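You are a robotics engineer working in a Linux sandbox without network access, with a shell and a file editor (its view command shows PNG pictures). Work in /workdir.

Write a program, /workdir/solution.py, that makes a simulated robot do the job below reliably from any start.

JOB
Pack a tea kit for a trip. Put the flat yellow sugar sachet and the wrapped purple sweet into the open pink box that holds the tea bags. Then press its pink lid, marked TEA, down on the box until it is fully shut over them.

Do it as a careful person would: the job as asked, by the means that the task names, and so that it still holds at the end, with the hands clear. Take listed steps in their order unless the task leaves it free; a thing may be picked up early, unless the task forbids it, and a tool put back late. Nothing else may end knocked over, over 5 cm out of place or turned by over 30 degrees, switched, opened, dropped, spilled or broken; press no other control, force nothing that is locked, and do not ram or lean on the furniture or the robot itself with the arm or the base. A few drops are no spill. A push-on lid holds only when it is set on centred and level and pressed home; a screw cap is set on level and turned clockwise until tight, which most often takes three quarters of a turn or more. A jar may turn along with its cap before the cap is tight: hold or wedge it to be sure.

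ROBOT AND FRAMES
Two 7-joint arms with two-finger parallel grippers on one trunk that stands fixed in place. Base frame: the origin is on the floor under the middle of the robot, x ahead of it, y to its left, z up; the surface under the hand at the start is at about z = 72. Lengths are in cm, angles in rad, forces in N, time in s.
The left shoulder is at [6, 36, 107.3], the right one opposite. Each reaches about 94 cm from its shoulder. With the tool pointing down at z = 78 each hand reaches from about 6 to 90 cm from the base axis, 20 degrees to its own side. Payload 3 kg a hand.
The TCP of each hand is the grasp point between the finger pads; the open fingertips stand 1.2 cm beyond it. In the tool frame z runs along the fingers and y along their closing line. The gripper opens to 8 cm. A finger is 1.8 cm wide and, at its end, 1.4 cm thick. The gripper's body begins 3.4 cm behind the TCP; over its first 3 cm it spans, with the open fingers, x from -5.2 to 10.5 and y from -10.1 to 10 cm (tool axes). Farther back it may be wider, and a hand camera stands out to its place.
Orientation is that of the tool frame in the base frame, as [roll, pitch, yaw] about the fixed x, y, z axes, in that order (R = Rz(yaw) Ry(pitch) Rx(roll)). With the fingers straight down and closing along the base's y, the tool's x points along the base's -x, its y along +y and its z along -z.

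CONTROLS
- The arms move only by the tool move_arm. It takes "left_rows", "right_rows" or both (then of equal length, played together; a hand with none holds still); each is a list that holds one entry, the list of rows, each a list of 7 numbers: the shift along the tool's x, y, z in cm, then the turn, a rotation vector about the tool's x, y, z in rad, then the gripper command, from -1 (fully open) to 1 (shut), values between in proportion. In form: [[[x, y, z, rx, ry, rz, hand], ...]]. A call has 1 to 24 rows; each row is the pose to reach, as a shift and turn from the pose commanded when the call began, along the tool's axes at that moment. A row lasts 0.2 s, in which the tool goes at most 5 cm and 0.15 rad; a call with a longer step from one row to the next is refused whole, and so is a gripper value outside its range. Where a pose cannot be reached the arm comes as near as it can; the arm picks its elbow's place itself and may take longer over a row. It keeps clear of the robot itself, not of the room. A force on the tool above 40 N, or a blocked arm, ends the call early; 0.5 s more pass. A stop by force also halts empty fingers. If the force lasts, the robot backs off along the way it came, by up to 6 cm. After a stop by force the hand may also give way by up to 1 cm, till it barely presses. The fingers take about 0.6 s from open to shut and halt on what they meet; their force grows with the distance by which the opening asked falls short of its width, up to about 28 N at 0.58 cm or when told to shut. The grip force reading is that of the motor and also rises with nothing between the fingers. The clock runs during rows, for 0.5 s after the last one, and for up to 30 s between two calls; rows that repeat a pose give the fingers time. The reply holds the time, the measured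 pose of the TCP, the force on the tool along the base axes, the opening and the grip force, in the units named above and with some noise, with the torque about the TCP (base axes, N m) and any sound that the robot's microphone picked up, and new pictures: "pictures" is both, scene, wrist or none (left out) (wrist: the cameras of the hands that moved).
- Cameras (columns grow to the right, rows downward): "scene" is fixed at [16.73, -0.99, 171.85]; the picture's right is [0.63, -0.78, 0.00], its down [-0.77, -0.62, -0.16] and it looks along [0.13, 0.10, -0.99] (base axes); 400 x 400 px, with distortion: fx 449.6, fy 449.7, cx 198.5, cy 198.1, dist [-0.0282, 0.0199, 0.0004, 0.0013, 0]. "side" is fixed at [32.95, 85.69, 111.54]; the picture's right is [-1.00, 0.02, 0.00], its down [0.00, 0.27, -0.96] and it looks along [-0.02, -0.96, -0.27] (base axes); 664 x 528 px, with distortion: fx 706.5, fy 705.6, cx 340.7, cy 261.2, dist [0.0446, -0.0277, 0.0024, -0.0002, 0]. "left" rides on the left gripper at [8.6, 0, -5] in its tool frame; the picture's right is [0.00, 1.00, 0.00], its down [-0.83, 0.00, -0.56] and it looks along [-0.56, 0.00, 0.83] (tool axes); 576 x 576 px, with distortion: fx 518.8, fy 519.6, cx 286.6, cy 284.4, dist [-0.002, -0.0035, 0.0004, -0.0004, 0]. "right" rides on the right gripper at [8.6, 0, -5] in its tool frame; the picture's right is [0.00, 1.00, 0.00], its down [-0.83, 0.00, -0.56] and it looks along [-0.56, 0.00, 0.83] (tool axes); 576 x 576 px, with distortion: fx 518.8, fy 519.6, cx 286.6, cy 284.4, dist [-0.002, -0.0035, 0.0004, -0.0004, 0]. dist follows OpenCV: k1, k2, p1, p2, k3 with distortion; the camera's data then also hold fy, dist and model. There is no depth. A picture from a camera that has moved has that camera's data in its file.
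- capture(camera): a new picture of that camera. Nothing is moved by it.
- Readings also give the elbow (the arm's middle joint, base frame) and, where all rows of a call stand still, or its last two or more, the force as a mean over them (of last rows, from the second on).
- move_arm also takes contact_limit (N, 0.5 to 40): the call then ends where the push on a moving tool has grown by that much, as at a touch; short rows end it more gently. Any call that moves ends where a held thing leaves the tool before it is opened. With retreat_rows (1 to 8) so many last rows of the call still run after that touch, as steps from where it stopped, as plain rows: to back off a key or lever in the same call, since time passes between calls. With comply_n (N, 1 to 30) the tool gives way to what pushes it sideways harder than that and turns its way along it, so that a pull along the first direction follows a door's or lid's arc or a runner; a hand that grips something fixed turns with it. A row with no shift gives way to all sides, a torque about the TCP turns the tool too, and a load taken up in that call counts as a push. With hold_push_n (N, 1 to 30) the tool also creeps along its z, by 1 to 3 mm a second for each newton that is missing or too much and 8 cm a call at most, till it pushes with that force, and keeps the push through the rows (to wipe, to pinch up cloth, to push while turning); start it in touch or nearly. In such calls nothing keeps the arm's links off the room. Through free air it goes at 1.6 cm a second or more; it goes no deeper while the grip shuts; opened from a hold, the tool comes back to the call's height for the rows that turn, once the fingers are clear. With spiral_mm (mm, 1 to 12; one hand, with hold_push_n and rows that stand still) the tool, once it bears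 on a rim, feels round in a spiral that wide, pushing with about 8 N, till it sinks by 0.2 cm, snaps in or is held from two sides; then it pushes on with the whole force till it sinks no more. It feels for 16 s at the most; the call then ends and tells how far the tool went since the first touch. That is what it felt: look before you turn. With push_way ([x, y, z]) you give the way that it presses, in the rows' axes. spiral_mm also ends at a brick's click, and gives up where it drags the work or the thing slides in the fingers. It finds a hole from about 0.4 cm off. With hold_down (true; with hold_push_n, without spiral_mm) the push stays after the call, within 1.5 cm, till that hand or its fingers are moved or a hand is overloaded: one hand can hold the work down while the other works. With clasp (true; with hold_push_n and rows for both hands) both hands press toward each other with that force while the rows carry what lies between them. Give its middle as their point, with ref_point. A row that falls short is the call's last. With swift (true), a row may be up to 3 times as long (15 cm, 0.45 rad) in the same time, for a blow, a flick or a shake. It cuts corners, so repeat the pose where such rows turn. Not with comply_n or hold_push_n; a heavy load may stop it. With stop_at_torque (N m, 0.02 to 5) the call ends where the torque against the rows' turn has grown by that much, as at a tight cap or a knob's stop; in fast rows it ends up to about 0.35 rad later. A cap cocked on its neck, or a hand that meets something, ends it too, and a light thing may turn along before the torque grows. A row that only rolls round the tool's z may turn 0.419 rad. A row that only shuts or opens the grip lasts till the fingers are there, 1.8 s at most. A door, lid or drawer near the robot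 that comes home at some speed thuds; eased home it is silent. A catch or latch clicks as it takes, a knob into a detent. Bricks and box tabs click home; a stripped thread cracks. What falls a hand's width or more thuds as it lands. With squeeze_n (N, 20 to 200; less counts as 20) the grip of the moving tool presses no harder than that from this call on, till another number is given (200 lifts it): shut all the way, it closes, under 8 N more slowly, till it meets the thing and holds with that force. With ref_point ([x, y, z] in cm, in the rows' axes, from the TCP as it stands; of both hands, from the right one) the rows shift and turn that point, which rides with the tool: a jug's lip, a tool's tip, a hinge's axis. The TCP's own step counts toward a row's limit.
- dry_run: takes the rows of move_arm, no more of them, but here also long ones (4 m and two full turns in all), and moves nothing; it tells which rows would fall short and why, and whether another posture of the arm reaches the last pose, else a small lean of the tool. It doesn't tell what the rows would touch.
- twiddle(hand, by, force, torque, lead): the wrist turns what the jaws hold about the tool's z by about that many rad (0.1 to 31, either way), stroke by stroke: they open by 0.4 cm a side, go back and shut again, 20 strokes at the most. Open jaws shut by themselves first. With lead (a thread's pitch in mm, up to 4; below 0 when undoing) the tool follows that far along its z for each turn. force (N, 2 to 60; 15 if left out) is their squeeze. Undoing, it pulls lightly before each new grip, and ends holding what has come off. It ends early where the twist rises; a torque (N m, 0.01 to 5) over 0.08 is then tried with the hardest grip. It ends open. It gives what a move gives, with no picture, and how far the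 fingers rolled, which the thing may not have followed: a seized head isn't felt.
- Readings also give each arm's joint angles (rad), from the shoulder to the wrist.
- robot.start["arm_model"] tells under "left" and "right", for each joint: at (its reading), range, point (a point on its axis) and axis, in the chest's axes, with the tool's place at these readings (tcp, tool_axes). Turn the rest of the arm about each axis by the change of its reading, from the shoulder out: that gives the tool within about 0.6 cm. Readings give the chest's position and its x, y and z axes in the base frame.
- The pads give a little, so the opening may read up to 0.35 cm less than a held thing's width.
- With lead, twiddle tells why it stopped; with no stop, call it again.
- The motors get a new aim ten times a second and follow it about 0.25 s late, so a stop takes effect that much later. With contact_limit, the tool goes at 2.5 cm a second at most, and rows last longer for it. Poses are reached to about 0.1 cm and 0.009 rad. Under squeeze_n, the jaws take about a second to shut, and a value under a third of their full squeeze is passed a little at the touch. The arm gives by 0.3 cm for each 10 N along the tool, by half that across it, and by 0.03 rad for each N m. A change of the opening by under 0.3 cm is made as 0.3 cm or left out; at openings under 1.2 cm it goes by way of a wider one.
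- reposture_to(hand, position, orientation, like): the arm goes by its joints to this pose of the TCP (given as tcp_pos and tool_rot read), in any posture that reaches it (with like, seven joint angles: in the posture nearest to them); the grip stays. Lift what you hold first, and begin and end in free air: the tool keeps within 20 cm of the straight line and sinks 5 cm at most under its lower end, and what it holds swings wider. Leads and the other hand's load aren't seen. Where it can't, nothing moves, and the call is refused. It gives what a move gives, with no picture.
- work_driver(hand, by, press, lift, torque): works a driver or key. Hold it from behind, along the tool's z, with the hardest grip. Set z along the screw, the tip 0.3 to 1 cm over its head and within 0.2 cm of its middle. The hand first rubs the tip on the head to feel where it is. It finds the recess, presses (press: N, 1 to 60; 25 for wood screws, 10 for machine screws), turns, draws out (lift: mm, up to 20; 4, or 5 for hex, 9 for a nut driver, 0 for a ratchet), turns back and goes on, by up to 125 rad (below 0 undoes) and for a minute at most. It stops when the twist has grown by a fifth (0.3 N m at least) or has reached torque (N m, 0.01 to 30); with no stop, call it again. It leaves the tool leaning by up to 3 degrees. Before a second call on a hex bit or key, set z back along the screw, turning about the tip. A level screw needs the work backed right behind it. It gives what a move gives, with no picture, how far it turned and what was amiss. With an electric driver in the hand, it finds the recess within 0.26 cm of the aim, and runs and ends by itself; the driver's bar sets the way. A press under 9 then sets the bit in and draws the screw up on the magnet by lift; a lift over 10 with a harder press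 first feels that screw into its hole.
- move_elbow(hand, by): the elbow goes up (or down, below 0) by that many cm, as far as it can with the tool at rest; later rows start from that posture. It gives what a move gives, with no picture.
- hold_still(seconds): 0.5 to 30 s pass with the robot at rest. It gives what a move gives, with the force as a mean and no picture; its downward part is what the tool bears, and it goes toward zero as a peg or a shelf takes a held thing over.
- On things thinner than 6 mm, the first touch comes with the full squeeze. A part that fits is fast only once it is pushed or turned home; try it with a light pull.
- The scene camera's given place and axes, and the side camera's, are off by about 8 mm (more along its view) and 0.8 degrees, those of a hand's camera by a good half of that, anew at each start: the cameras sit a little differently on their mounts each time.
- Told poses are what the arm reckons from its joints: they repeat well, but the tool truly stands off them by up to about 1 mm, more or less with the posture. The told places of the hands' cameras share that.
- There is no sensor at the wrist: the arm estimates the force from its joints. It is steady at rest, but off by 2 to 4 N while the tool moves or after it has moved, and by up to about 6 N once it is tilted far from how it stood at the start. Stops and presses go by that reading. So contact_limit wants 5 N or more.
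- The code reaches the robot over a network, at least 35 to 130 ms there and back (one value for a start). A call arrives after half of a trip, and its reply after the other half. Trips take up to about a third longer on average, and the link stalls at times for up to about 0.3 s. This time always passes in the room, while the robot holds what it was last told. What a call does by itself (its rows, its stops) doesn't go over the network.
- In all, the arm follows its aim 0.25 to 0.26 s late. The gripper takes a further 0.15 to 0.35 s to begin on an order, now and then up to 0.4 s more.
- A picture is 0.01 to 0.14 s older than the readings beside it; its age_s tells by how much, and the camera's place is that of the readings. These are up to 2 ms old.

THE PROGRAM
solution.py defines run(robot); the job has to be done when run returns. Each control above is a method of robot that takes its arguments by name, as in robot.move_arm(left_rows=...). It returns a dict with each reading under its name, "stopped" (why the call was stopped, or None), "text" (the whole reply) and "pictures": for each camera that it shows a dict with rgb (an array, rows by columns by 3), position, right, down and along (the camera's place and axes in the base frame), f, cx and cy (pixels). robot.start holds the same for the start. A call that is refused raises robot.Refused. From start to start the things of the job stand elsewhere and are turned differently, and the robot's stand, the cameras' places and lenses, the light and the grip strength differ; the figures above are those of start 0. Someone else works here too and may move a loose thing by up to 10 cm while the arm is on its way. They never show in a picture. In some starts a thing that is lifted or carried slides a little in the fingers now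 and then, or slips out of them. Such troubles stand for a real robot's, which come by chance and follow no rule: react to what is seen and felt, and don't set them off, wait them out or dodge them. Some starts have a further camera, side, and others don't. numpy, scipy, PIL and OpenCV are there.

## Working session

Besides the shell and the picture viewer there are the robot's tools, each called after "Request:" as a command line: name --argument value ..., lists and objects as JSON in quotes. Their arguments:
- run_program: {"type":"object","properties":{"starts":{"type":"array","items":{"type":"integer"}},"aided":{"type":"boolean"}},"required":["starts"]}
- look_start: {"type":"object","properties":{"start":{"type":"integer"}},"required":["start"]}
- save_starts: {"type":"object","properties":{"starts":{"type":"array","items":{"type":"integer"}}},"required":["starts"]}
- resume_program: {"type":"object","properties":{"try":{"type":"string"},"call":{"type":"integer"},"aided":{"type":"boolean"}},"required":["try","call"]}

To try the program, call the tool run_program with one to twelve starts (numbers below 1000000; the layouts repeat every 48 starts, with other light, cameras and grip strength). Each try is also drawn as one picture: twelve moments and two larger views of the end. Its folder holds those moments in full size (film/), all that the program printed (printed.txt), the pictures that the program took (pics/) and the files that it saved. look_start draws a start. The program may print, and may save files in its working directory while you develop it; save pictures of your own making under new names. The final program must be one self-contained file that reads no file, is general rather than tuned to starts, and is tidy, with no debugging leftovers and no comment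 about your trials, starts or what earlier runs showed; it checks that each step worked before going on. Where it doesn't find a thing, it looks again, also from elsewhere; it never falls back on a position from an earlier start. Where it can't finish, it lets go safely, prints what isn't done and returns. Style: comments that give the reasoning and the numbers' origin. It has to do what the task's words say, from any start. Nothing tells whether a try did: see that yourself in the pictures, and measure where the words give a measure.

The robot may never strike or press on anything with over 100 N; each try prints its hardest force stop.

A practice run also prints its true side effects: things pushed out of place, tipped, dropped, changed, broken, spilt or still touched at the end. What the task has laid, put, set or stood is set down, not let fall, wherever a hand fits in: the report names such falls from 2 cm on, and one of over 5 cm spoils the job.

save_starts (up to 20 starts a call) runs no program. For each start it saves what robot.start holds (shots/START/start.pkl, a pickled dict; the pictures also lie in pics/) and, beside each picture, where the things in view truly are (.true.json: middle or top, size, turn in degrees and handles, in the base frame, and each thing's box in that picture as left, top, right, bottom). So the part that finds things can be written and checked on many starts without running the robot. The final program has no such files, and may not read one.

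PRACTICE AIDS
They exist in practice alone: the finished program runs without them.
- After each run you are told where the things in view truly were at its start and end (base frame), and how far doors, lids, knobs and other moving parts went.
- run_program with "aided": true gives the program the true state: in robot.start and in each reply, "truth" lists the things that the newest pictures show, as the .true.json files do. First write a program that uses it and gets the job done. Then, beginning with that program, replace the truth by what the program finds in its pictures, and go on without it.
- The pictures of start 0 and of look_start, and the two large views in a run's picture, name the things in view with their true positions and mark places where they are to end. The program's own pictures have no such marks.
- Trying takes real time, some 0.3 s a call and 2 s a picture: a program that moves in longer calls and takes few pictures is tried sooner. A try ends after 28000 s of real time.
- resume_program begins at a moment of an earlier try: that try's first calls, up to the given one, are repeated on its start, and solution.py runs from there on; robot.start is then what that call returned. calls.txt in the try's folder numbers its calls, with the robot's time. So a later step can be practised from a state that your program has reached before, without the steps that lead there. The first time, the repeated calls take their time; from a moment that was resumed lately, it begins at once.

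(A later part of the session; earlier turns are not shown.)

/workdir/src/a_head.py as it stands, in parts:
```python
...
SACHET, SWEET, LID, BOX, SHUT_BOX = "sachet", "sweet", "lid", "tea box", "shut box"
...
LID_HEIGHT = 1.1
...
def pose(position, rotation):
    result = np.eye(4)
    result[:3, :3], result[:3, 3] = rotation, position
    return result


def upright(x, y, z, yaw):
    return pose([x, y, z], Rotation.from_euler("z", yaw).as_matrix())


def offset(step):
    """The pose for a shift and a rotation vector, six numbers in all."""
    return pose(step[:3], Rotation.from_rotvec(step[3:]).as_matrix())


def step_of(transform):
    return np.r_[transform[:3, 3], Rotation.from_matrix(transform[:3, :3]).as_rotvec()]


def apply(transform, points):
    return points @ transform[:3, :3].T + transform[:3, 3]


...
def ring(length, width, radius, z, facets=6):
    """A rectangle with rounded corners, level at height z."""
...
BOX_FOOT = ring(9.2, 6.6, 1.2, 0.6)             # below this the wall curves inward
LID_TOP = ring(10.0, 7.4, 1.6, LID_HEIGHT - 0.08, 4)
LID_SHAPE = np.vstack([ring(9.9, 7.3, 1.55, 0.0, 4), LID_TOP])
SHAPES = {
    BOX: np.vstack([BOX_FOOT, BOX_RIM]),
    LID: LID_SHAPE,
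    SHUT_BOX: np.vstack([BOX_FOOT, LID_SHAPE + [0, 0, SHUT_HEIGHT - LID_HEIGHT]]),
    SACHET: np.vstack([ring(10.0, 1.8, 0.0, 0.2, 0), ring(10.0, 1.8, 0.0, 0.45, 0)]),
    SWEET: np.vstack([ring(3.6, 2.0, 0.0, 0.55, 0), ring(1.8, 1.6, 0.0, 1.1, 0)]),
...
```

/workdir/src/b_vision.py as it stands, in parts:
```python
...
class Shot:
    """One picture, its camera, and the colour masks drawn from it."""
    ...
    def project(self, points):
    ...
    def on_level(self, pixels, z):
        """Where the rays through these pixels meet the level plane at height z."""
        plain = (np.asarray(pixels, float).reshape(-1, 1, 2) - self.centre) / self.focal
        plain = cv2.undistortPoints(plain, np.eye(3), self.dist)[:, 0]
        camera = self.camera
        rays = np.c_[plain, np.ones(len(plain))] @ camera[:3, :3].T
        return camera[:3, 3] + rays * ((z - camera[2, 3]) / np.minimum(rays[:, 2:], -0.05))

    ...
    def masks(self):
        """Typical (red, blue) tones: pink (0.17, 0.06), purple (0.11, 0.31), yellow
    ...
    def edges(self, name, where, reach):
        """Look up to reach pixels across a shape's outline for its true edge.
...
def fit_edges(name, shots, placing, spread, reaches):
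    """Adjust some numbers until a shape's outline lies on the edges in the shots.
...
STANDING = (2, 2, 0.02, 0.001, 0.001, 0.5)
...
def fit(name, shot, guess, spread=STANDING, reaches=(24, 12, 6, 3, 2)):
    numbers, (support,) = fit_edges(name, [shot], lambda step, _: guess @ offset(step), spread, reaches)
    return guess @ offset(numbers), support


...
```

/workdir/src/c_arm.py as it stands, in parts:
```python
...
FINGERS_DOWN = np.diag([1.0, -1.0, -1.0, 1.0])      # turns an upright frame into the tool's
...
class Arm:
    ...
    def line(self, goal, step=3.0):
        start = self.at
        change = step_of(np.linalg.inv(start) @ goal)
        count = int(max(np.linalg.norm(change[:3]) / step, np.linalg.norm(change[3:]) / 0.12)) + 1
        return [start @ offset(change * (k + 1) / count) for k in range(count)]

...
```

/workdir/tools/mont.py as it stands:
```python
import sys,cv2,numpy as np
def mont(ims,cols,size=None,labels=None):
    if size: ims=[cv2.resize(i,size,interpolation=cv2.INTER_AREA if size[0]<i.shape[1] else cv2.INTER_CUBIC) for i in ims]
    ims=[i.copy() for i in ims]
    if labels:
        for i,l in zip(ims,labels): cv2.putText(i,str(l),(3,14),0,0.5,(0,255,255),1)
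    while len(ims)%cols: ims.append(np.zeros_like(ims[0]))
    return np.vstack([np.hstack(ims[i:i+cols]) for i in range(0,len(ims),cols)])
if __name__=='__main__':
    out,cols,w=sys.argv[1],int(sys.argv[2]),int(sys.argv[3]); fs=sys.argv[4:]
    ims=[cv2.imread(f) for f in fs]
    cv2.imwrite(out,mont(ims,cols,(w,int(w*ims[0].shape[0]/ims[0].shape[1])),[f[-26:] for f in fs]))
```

```bash
cd /workdir; head -22 runs/008_start4/printed.txt; cat > tools/lib.py <<'E'
import glob,pickle,sys
exec(''.join(open(f).read() for f in sorted(glob.glob('/workdir/src/[a-z]_*.py'))))
sys.path.insert(0,'/workdir/tools')
from mont import mont
def log(run):
    run=sorted(glob.glob(f'/workdir/runs/{run}*'))[0]
    return [(e[0],e[-1]) if len(e)==2 else (e[0],e[2]) for e in pickle.load(open(run+'/log.pkl','rb'))]
def pics(run,h):
    return [(t,r,r['pictures'][h]) for t,r in log(run) if h in (r.get('pictures') or {})]
def overlay(sh):
    im=sh.rgb[...,::-1].astype(np.uint8).copy()
    for m,c in ((sh.masks[BOX],(0,255,0)),(sh.masks[SWEET],(0,0,255)),(sh.masks[SACHET],(255,128,0))):
        e=m&~ndimage.binary_erosion(m); im[e]=c
    return im
def draw(im,sh,name,T,c=(0,255,255)):
    cv2.polylines(im,[cv2.convexHull(sh.project(apply(T,SHAPES[name])).round().astype(np.int32))],True,c,1)
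def hand(r,h):
    return pose(r[h+'_tcp_pos'],Rotation.from_euler('xyz',r[h+'_tool_rot']).as_matrix())@FINGERS_DOWN
np.set_printoptions(suppress=True,precision=3,linewidth=170)
E
python3 - <<'E'
import sys; sys.path.insert(0,'tools')
from lib import *
V=pics('008','left')[1:]
ims=[p['rgb'][...,::-1] for t,r,p in V]+[cv2.resize(p['rgb'][...,::-1],(576,576)) for t,r,p in pics('008','scene')]
cv2.imwrite('tmp/a.png',mont(ims,5,(360,360)))
for t,r,p in V: print(r['left_tcp_pos'],r['left_tool_rot'],r['left_joint angles'],p['age_s'] if 'age_s' in p else p.keys())
E
```

```text
[0. 0. 0. 0. 0. 0.] -> [ 0.    -0.    -0.02  -0.003 -0.002 -0.002] 15.5 [-0.8  2.   2.1]
[0. 0. 0. 0. 0. 0.] -> [-0.003  0.01   0.    -0.    -0.     0.   ] 16.4 [-0.6  2.1  2.4]
[0. 0. 0. 0. 0. 0.] -> [ 0.003 -0.01  -0.    -0.    -0.     0.   ] 17.2 [-0.8  2.1  2.4]
[0. 0. 0. 0. 0. 0.] -> [-0.003  0.01   0.    -0.    -0.     0.   ] 18.1 [-0.9  2.4  2.3]
[0. 0. 0. 0. 0. 0.] -> [ 0.003 -0.01  -0.    -0.    -0.     0.   ] 18.9 [-0.7  2.2  2.2]
[ 0.01  -0.011  0.     0.     0.     0.003] -> [-0.013  0.02   0.    -0.    -0.001  0.006] 19.8 [-0.8  1.4  1.4]
[ 0.008 -0.043  0.     0.     0.     0.002] -> [-0.005  0.033 -0.     0.    -0.    -0.002] 20.6 [-0.8  1.4  1.4]
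[ 0.104  0.076  0.     0.     0.    -0.004] -> [-0.01  -0.11  -0.01   0.    -0.     0.004] 21.4 [-1.   0.8  2.5]
[-0.101 -0.05   0.     0.     0.     0.   ] -> [ 0.029  0.08   0.01   0.    -0.    -0.   ] 22.3 [-1.2  0.4  0.7]
[-0.186 -0.018  0.     0.     0.    -0.006] -> [ 0.055 -0.033 -0.02   0.     0.001 -0.003] 23.1 [ 0.   1.7 -0.3]
[-0.059 -0.044  0.     0.     0.    -0.002] -> [-0.11  -0.02   0.04  -0.    -0.     0.002] 23.9 [-0.2  0.5  0.3]
[ 0.033  0.083  0.     0.     0.    -0.001] -> [ 0.033  0.042 -0.03   0.002  0.     0.001] 24.8 [-0.4  0.1  0.7]
[ 0.109 -0.053  0.     0.     0.     0.002] -> [-0.006  0.023  0.01  -0.002  0.    -0.002] 25.6 [-0.1  0.1  1. ]
[ 0.072  0.008  0.     0.     0.    -0.004] -> [ 0.012 -0.044  0.    -0.    -0.     0.004] 26.5 [0.5 0.6 0.4]
[-0.074 -0.037  0.     0.     0.     0.001] -> [-0.031  0.004  0.01  -0.    -0.    -0.001] 27.3 [0.9 0.3 1.4]
[-0.081 -0.017  0.     0.     0.    -0.001] -> [ 0.021  0.04   0.03  -0.    -0.     0.001] 28.1 [-0.1  1.8 -0.4]
[0.043 0.017 0.    0.    0.    0.002] -> [-0.034 -0.014 -0.01  -0.    -0.    -0.002] 29.0 [-0.1  1.9 -0.2]
[-0.052 -0.01   0.     0.     0.     0.004] -> [ 0.055  0.001 -0.    -0.    -0.    -0.004] 29.8 [-0.1  2.  -0.3]
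[ 0.119 -0.101  0.     0.     0.     0.008] -> [-0.064 -0.008 -0.02  -0.    -0.     0.001] 30.7 [-0.9  0.9 -0.5]
descents
[0 0 1 0 0 0] -> [ 0.035 -0.022 -0.02   0.001  0.     0.   ] 32.3 [-0.5  0.8  0.2]
[0. 0. 0. 0. 0. 0.] -> [-0.01  -0.003  0.01  -0.    -0.     0.   ] 33.2 [-0.7  0.7  0.1]
[49.56, 3.5, 87.99] [-3.136, -0.002, 1.712] [0.56, 0.284, 0.08, 2.243, -0.035, 0.621, -0.764] 0.092
[46.34, 0.6, 85.96] [3.138, 0.005, 3.115] [0.819, 0.312, -0.094, 2.272, 0.045, 0.557, 0.663] 0.079
[53.35, 1.6, 86.0] [-3.14, 0.001, 0.316] [0.309, 0.443, 0.321, 2.084, -0.225, 0.649, -2.044] 0.084
[49.45, 3.47, 81.95] [-3.136, 0.007, 2.215] [0.641, 0.417, 0.0, 2.244, 0.014, 0.476, -0.297] 0.074
[50.98, 7.23, 94.05] [3.141, -0.005, 1.215] [0.433, 0.141, 0.138, 2.258, -0.035, 0.745, -1.332] 0.066
[50.23, 4.24, 80.47] [3.14, 0.003, 0.714] [0.466, 0.463, 0.143, 2.227, -0.134, 0.459, -1.714] 0.09
[43.91, 23.98, 87.92] [3.14, 0.005, 2.052] [0.377, -0.058, -0.073, 2.738, -0.003, 0.456, -0.78] 0.078
[42.06, 20.22, 85.99] [3.138, 0.005, -2.829] [0.379, -0.003, 0.033, 2.749, -0.014, 0.394, 0.738] 0.092
[48.22, 23.4, 85.95] [-3.14, 0.005, 0.647] [0.176, 0.105, 0.11, 2.595, -0.021, 0.447, -2.19] 0.066
[44.02, 24.05, 82.01] [3.141, 0.0, 2.552] [0.463, 0.145, -0.141, 2.723, 0.073, 0.276, -0.339] 0.083
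[44.06, 27.94, 94.04] [3.14, -0.002, 1.552] [0.415, -0.264, -0.218, 2.737, -0.096, 0.663, -1.311] 0.074
[44.46, 24.86, 80.55] [3.14, 0.002, 1.049] [0.473, 0.201, -0.161, 2.709, 0.141, 0.236, -1.915] 0.083
```

View /workdir/tmp/a.png

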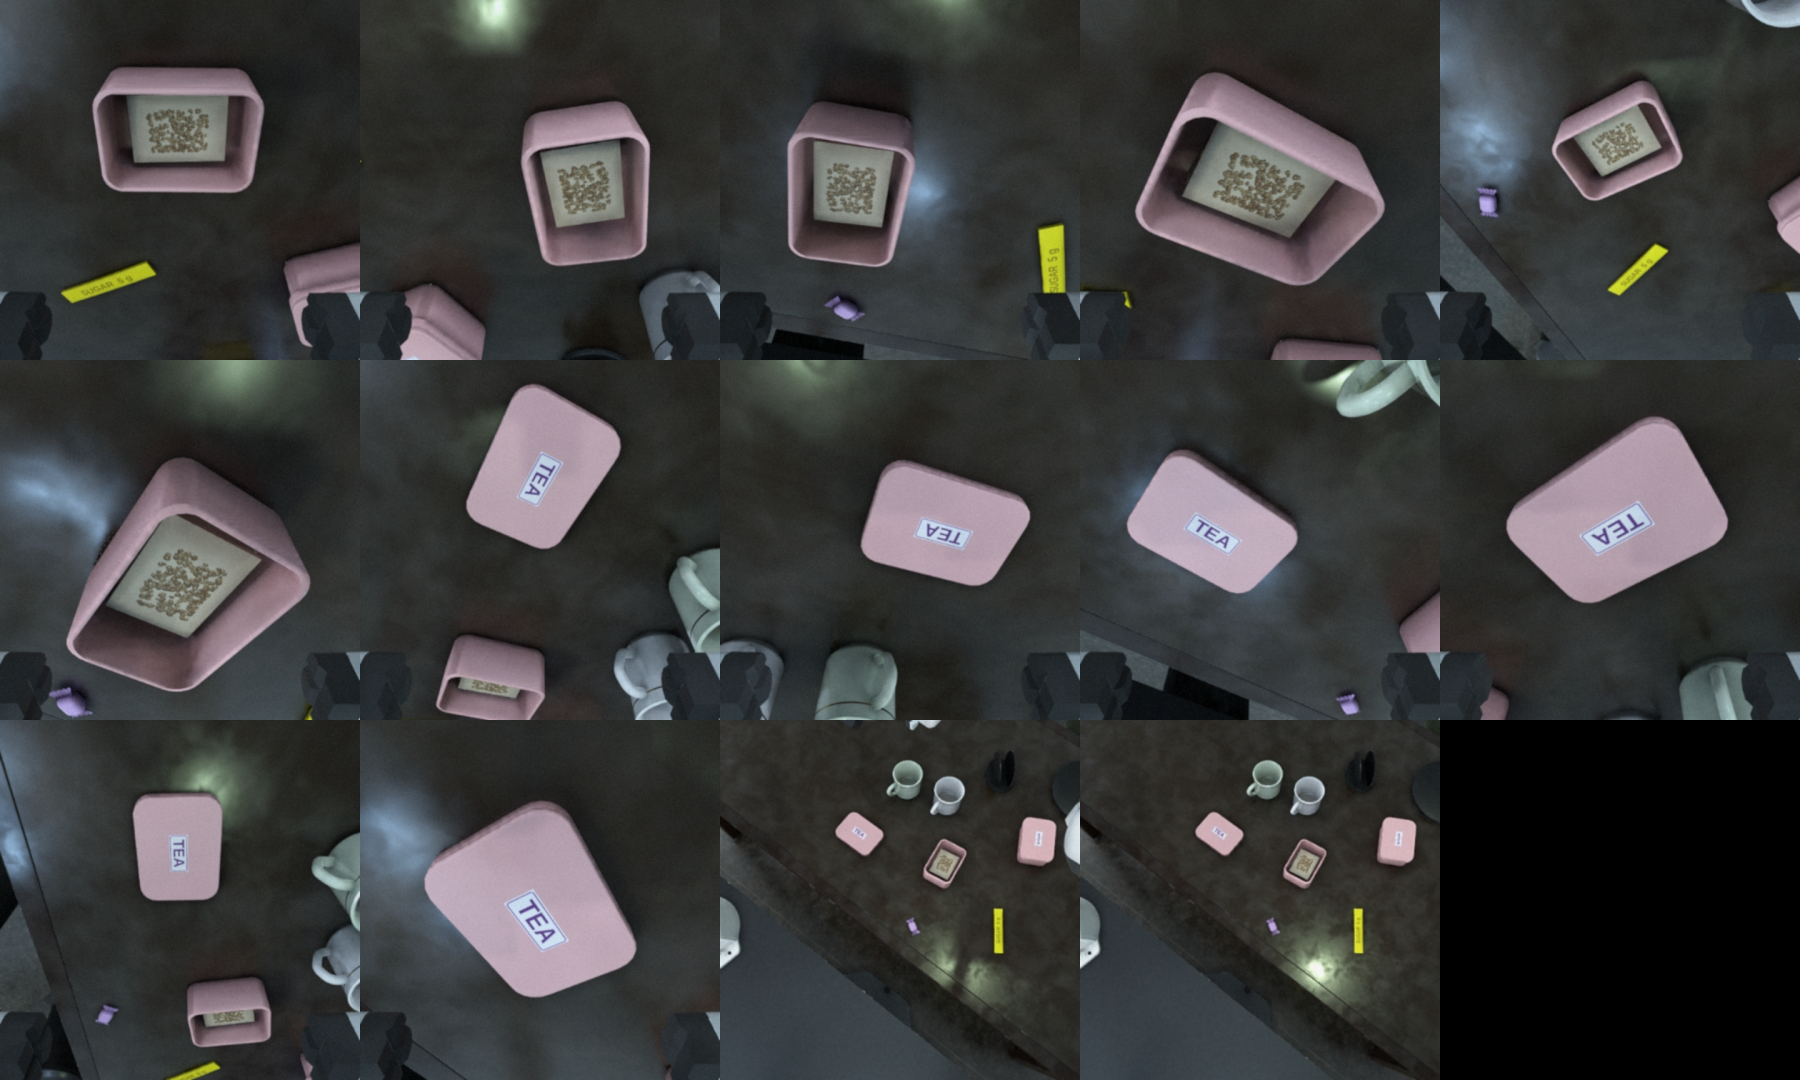

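```bash
cd /workdir; python3 - <<'E'
import sys; sys.path.insert(0,'tools')
from lib import *
V=pics('008','left')[1:]; W=pics('005','left')
def crop(p,x,y,w=150,h=110,k=6,g=1.0):
    im=p['rgb'][y:y+h,x:x+w,::-1].astype(np.float32)/255
    return cv2.resize((np.clip(im*g,0,1)**0.7*255).astype(np.uint8),None,fx=k,fy=k,interpolation=cv2.INTER_CUBIC)
ims=[crop(V[11][2],200,110),crop(V[11][2],90,200),crop(W[12][2],20,230),crop(W[13][2],20,230)]
cv2.imwrite('tmp/a.png',mont(ims,2))
E
```

```text
(no output)
```

View /workdir/tmp/a.png

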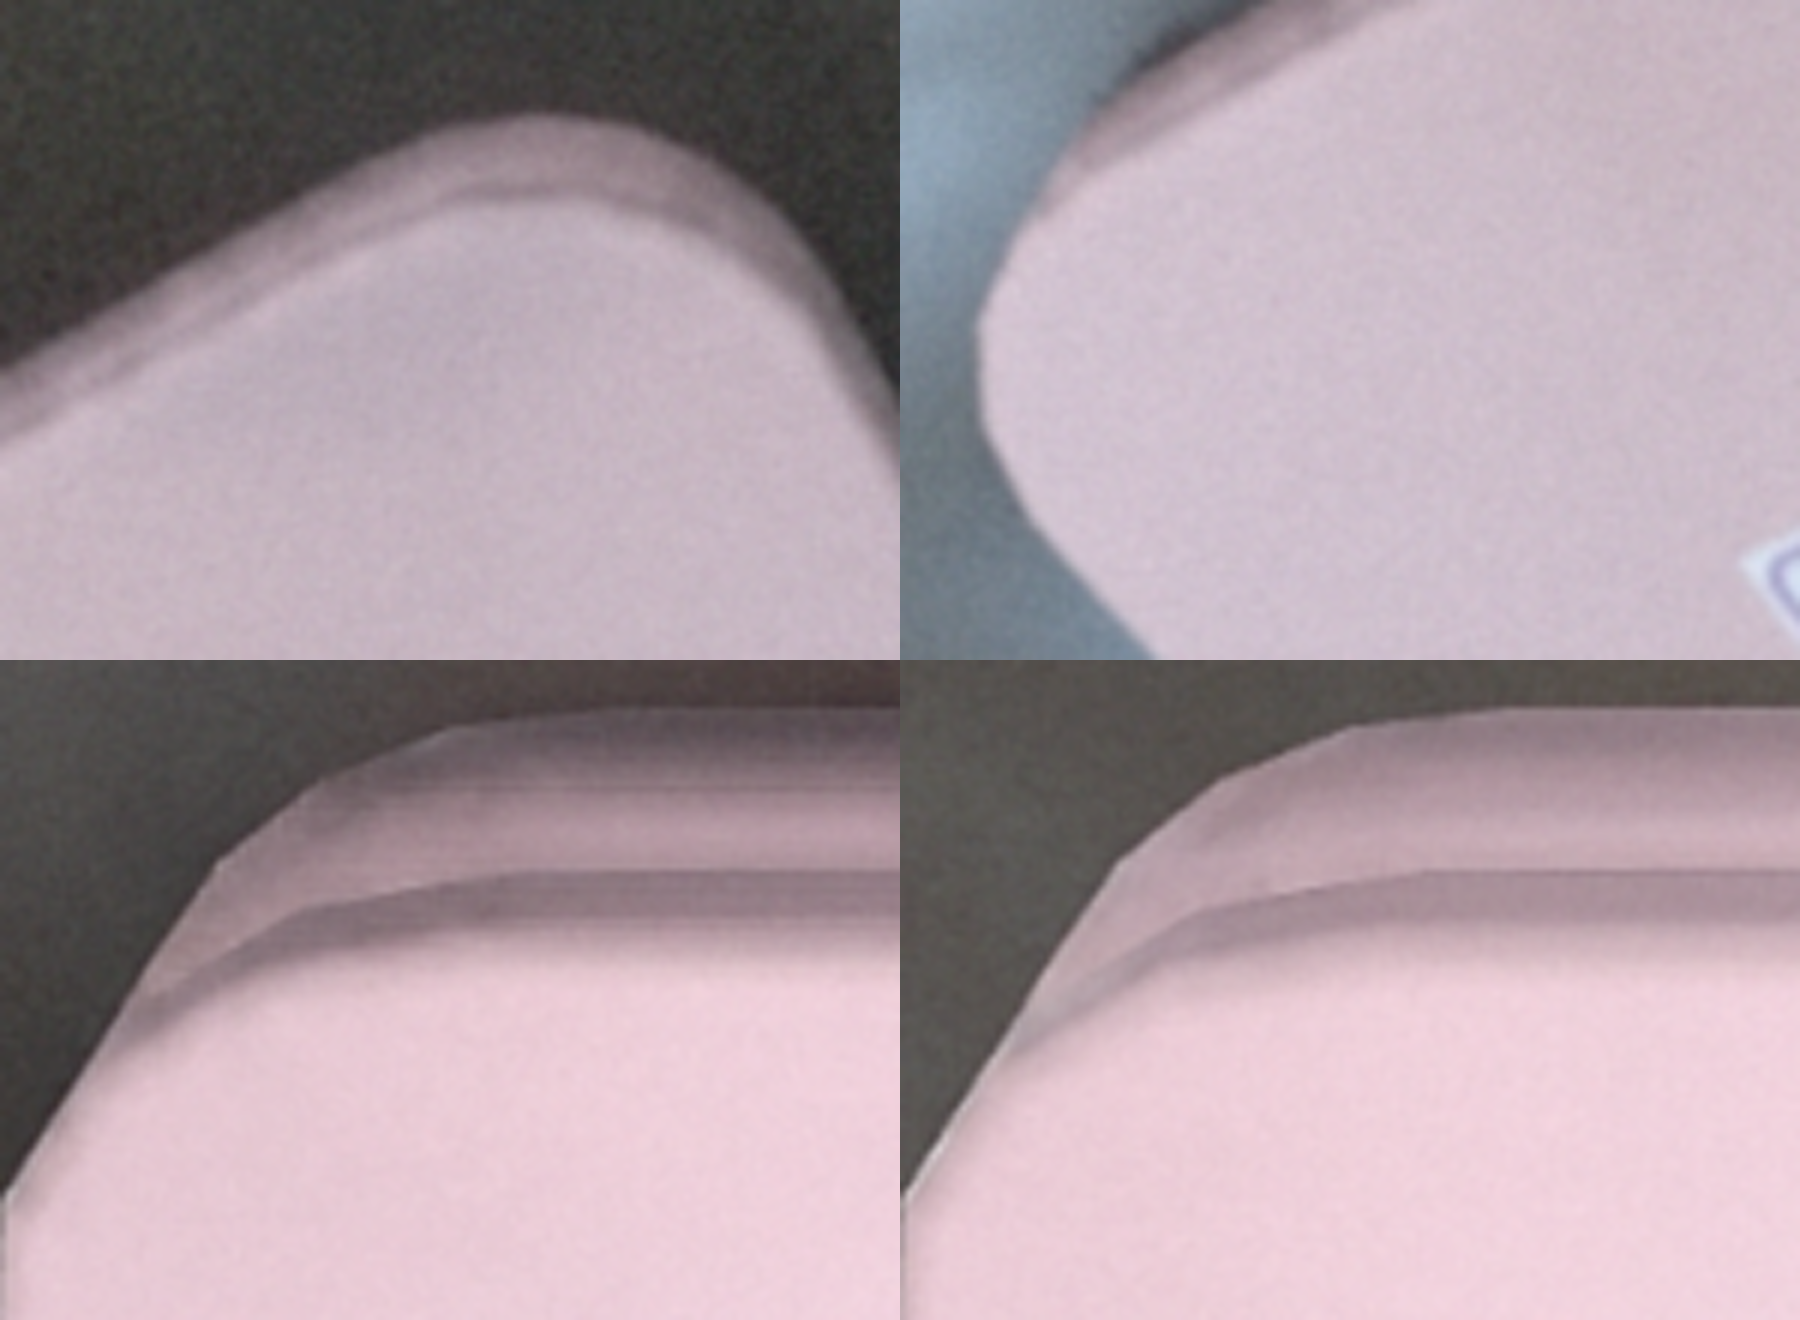

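```bash
cd /workdir; cat > tools/t_lid.py <<'E'
from lib import *
from scipy.optimize import least_squares
def calib(shots,T0):
    def placing(n,sh):
        return sh.told@np.linalg.inv(offset(n[3:]))@np.linalg.inv(sh.told)@T0@upright(n[0],n[1],0,n[2])
    n,s=fit_edges(BOX,shots,placing,[2,2,.3,.5,.5,.5,.01,.01,.01],(30,15,6,3,2)); print(np.round(n,3),np.round(s,2)); return offset(n[3:])
V=[p for t,r,p in pics('008','left')[1:]]
T0=upright(49.5,3.5,72,np.radians(8))
for sub in ([0,1,2],[0,1,2,3],[1,2,3,4],[0,3,4,5],range(6)):
    M=calib([Shot(V[i]) for i in sub],T0)
for p in V[:6]:
    T,s=fit(BOX,Shot(p,M),T0); print('box',step_of(np.linalg.inv(T0)@T),s)
W=[p for t,r,p in pics('005','left')]
M5=calib([Shot(W[i]) for i in (6,7)],upright(50.3,2.3,72,np.radians(-22)))
L0=upright(44,24,72,-np.pi/2); L5=upright(44,29,72,-np.pi/2)
data=[(Shot(p,M),L0,STANDING) for p in V[6:]]+[(Shot(W[i],M5),L5,(2,2,.1,.01,.01,.5)) for i in (8,9,10)]
r=log('005'); R=[x[1] for x in pics('005','left')]
data.append((Shot(W[13],M5),hand(R[13],'left')@np.linalg.inv(hand(R[12],'left'))@L5,(2,2,.1,.01,.01,.5)))
def shape(q): return np.vstack([ring(q[0],q[1],q[2],q[3],4),ring(q[4],q[5],q[6],q[7],4)])
q=np.array([10,7.4,1.6,0.0,10,7.4,1.6,1.02])
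for it in range(4):
    SHAPES[LID]=shape(q)
    fits=[fit(LID,sh,T,sp,(12,6,4,3,2)) for sh,T,sp in data]
    print([round(s,2) for T,s in fits])
    E=[sh.edges(LID,T,3) for (sh,_,_),(T,s) in zip(data,fits)]
    def res(x):
        out=[]; S=shape(x[:8])
        for i,((sh,_,sp),(T,s),e) in enumerate(zip(data,fits,E)):
            d=x[8+6*i:14+6*i]; T2=T@offset(d)
            h=cv2.convexHull(sh.project(apply(T2,S)).astype(np.float32),returnPoints=False)[:,0]
            P=sh.project(apply(T2,S))[h]; D=np.roll(P,-1,0)-P; N=np.c_[D[:,1],-D[:,0]]/np.linalg.norm(D,axis=1)[:,None]
            out.append(((e[2][:,None]-P)*N).sum(2).max(1))
            tot=step_of(np.linalg.inv(data[i][1])@T2)
            out.append(tot/np.array([2,2,.03 if i<6 else .1,.002 if i<6 else .01,.002 if i<6 else .01,.5]))
        out.append((x[:8]-[10,7.4,1.6,0,10,7.4,1.6,1.05])/[.3,.3,.3,.005,.3,.3,.3,.1])
        return np.concatenate(out)
    o=least_squares(res,np.r_[q,np.zeros(6*len(data))],loss='soft_l1',f_scale=0.5,diff_step=None,x_scale=np.r_[np.ones(8),np.tile([1,1,1,.1,.1,.1],len(data))])
    q=o.x[:8]; print(q,np.median(abs(o.fun)))
for (T,s),(sh,T0,_) in zip(fits,data): print(step_of(np.linalg.inv(T0)@T))
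ims=[]
for (T,s),(sh,_,_) in zip(fits,data):
    im=sh.rgb[...,::-1].astype(np.uint8).copy(); pts,n,f,_=sh.edges(LID,T,3); g=((f-sh.project(apply(T,pts)))*n).sum(1)
    for a,b,c in zip(f,n,g): cv2.line(im,tuple(a.round().astype(int)),tuple((a+b*c*15).round().astype(int)),(0,255,0),1)
    ims.append(im)
cv2.imwrite('/workdir/tmp/a.png',mont(ims[2:],4,(480,480)))
E
python3 tools/t_lid.py
```

```text
[ 0.14   0.085 -0.013  0.202 -0.297 -0.114 -0.003 -0.007  0.005] [1.   1.   0.72]
[ 0.138  0.087 -0.009  0.083 -0.296 -0.123 -0.003 -0.001  0.004] [1.   1.   0.72 1.  ]
[ 0.126  0.082 -0.004  0.037 -0.276 -0.126 -0.002  0.001 -0.001] [1.   0.71 1.   1.  ]
[ 0.121  0.114 -0.014  0.121 -0.308 -0.137 -0.002 -0.004  0.008] [1.   1.   1.   0.83]
[ 0.124  0.094 -0.006  0.067 -0.301 -0.133 -0.003 -0.     0.001] [1.   1.   0.72 1.   1.   0.83]
box [ 0.116  0.11   0.007 -0.    -0.    -0.007] 1.0
box [ 0.109  0.085  0.015  0.     0.    -0.006] 1.0
box [ 0.121  0.086 -0.01  -0.     0.    -0.005] 0.725
box [ 0.135  0.092 -0.004 -0.    -0.001 -0.005] 1.0
box [ 0.125  0.085  0.018  0.    -0.    -0.006] 1.0
box [ 0.112  0.097  0.003 -0.     0.001 -0.007] 0.834061135371179
[ 0.336  0.131  0.01  -0.057  0.095 -0.244 -0.017 -0.002 -0.   ] [0.97 0.97]
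[np.float64(0.98), np.float64(0.94), np.float64(0.76), np.float64(0.96), np.float64(0.96), np.float64(0.96), np.float64(0.96), np.float64(0.88), np.float64(0.73), np.float64(0.73)]
[10.053  7.433  1.47   0.001 10.046  7.437  1.498  0.988] 0.144459500128157
[np.float64(1.0), np.float64(1.0), np.float64(0.83), np.float64(1.0), np.float64(0.96), np.float64(0.98), np.float64(1.0), np.float64(1.0), np.float64(0.75), np.float64(0.94)]
[10.054  7.44   1.468  0.001 10.055  7.441  1.489  0.977] 0.1635507854949496
[np.float64(1.0), np.float64(1.0), np.float64(0.82), np.float64(1.0), np.float64(0.96), np.float64(0.99), np.float64(1.0), np.float64(1.0), np.float64(0.74), np.float64(0.96)]
[10.057  7.444  1.471  0.001 10.058  7.441  1.488  0.974] 0.16318072634702754
[np.float64(1.0), np.float64(1.0), np.float64(0.83), np.float64(1.0), np.float64(0.96), np.float64(0.99), np.float64(1.0), np.float64(1.0), np.float64(0.77), np.float64(0.96)]
[10.057  7.444  1.472  0.001 10.058  7.441  1.488  0.973] 0.16166012125047455
[-0.081  0.142 -0.003  0.    -0.     0.   ]
[-0.153  0.175  0.003  0.     0.    -0.   ]
[-0.07   0.027  0.002 -0.    -0.    -0.002]
[-0.059  0.158  0.005  0.    -0.    -0.   ]
[-0.033  0.117 -0.004  0.     0.     0.001]
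[-0.064  0.091  0.044 -0.    -0.001 -0.001]
[-0.181  0.239  0.048  0.     0.017  0.002]
[-0.08   0.251  0.113  0.001  0.021  0.002]
[-0.219  0.284  0.128 -0.     0.006  0.002]
[-0.015  0.335  0.152  0.002  0.018 -0.001]
```

View /workdir/tmp/a.png

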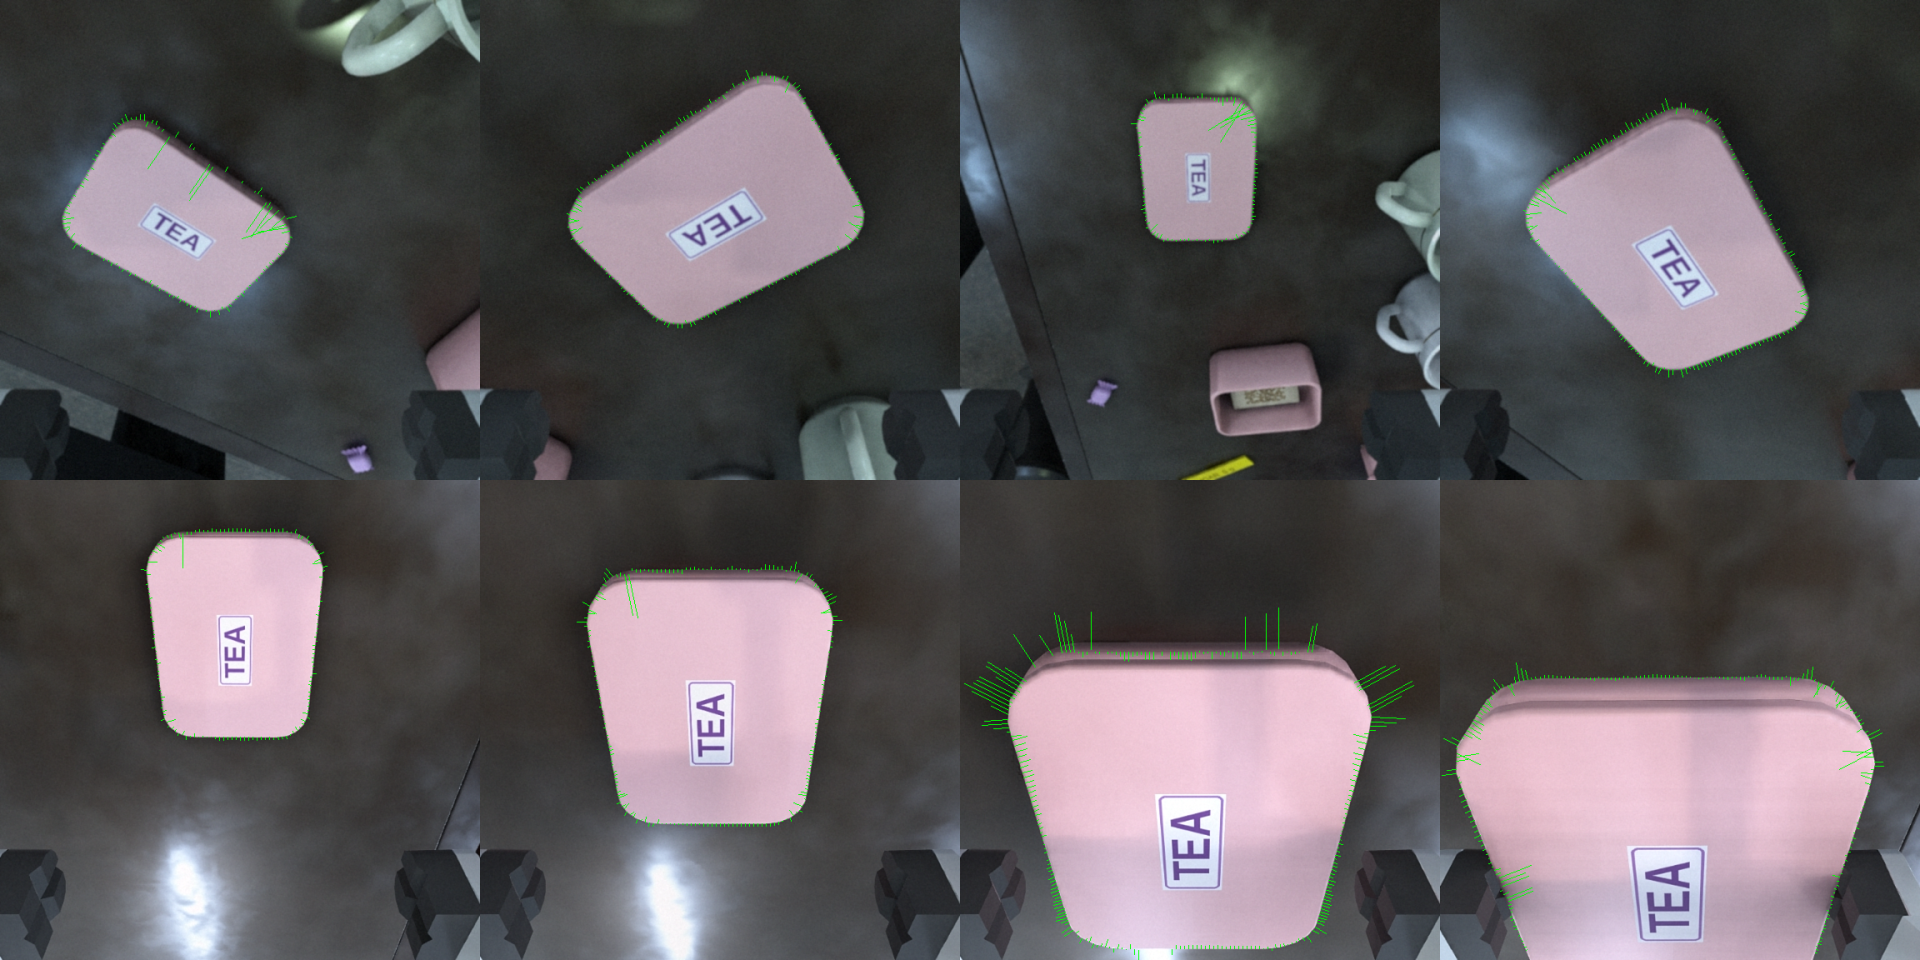

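```bash
cd /workdir; python3 - <<'E'
import re
p='src/a_head.py'; s=open(p).read()
s=s.replace("""LID_TOP = ring(10.0, 7.4, 1.6, LID_HEIGHT - 0.08, 4)
LID_SHAPE = np.vstack([ring(9.9, 7.3, 1.55, 0.0, 4), LID_TOP])""","""LID_TOP = ring(10.06, 7.44, 1.5, LID_HEIGHT - 0.1, 4)       # its edge is chamfered
LID_SHAPE = np.vstack([ring(10.06, 7.44, 1.5, 0.0, 4), LID_TOP])""")
open(p,'w').write(s)
E
cat > tools/t_hand.py <<'E'
from lib import *
def calib(shots,T0):
    def placing(n,sh):
        return sh.told@np.linalg.inv(offset(n[3:]))@np.linalg.inv(sh.told)@T0@upright(n[0],n[1],0,n[2])
    n,s=fit_edges(BOX,shots,placing,[2,2,.3,.5,.5,.5,.01,.01,.01],(30,15,6,3,2)); print(np.round(n,3),np.round(s,2)); return offset(n[3:])
V=pics('004','right')
M=calib([Shot(p) for t,r,p in V[:3]+V[-2:]],upright(50.3,2.3,72,np.radians(-22)))
ims=[]
for zs in ((0.2,0.45),(0.22,0.36)):
  SHAPES[SACHET]=np.vstack([ring(10.0, 1.8, 0.0, z, 0) for z in zs])
  for t,r,p in V[3:9]:
    sh=Shot(p,M); H=hand(r,'right'); G=H@upright(0,0,-1.35,0)
    T,s=fit(SACHET,sh,G,(2,0.2,0.05,0.001,0.1,0.1),(40,20,8,3,2)); print(t,step_of(np.linalg.inv(G)@T),s)
    c=max(cv2.findContours(sh.masks[SACHET].astype(np.uint8),0,1)[0],key=len)[:,0]
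    P=apply(np.linalg.inv(H),sh.on_level(c,H[2,3]-1.35+0.3)); e=P[:,0].max(); N=P[(P[:,0]>e-1.0)&(P[:,0]<e-0.4)]
    print('    end',e.round(2),N[:,1].min().round(2),N[:,1].max().round(2))
    im=overlay(sh); draw(im,sh,SACHET,T); ims.append(im)
W=pics('005','left')
for t,r,p in W[1:5]:
    sh=Shot(p); H=hand(r,'left')
    c=max(cv2.findContours(sh.masks[SWEET].astype(np.uint8),0,1)[0],key=len)[:,0]
    P=apply(np.linalg.inv(H),sh.on_level(c,H[2,3]-1.35+0.55)); print(t,P.min(0),P.max(0)); ims.append(overlay(sh))
cv2.imwrite('/workdir/tmp/a.png',mont(ims[6:],5,(384,384)))
E
python3 tools/t_hand.py
```

```text
[ 0.064 -0.014  0.011  0.521  0.299 -0.226  0.009  0.008  0.001] [1.   1.   1.   0.99 1.  ]
close [-0.014  0.049  0.091  0.    -0.002  0.002] 0.8410596026490066
    end 5.0 -0.88 1.03
close [ 1.13   0.024 -0.143 -0.    -0.355  0.029] 0.3881578947368421
    end 4.96 -0.87 1.04
lift [ 0.048  0.031 -0.035 -0.    -0.067  0.013] 0.38181818181818183
    end 4.94 -0.86 1.06
over [ 1.103 -0.012 -0.182 -0.    -0.356  0.021] 0.3509933774834437
    end 4.93 -0.95 0.95
over [ 1.092 -0.02  -0.173 -0.    -0.355  0.019] 0.3841059602649007
    end 4.96 -0.96 0.93
in [ 0.909 -0.072 -0.111 -0.    -0.386  0.045] 0.24113475177304963
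    end 4.46 -0.91 0.97
close [ 0.046  0.05   0.17   0.    -0.004  0.002] 0.8421052631578947
    end 5.0 -0.88 1.03
close [ 1.139  0.025 -0.087 -0.    -0.347  0.028] 0.40131578947368424
    end 4.96 -0.87 1.04
lift [ 1.089  0.033 -0.087 -0.    -0.341  0.028] 0.39215686274509803
    end 4.94 -0.86 1.06
over [ 1.097 -0.011 -0.13  -0.    -0.345  0.019] 0.39072847682119205
    end 4.93 -0.95 0.95
over [ 1.095 -0.015 -0.116 -0.    -0.345  0.016] 0.40131578947368424
    end 4.96 -0.96 0.93
in [ 0.885 -0.043 -0.09  -0.    -0.375  0.038] 0.2785714285714286
    end 4.46 -0.91 0.97
grasp h [-1.448 -0.581 -0.8  ] [ 2.178  1.367 -0.799]
close [-1.396 -0.547 -0.801] [ 2.187  1.379 -0.798]
lift [-1.422 -0.541 -0.805] [ 2.166  1.381 -0.797]
in [-1.172 -0.653 -0.801] [ 2.398  1.231 -0.8  ]
```

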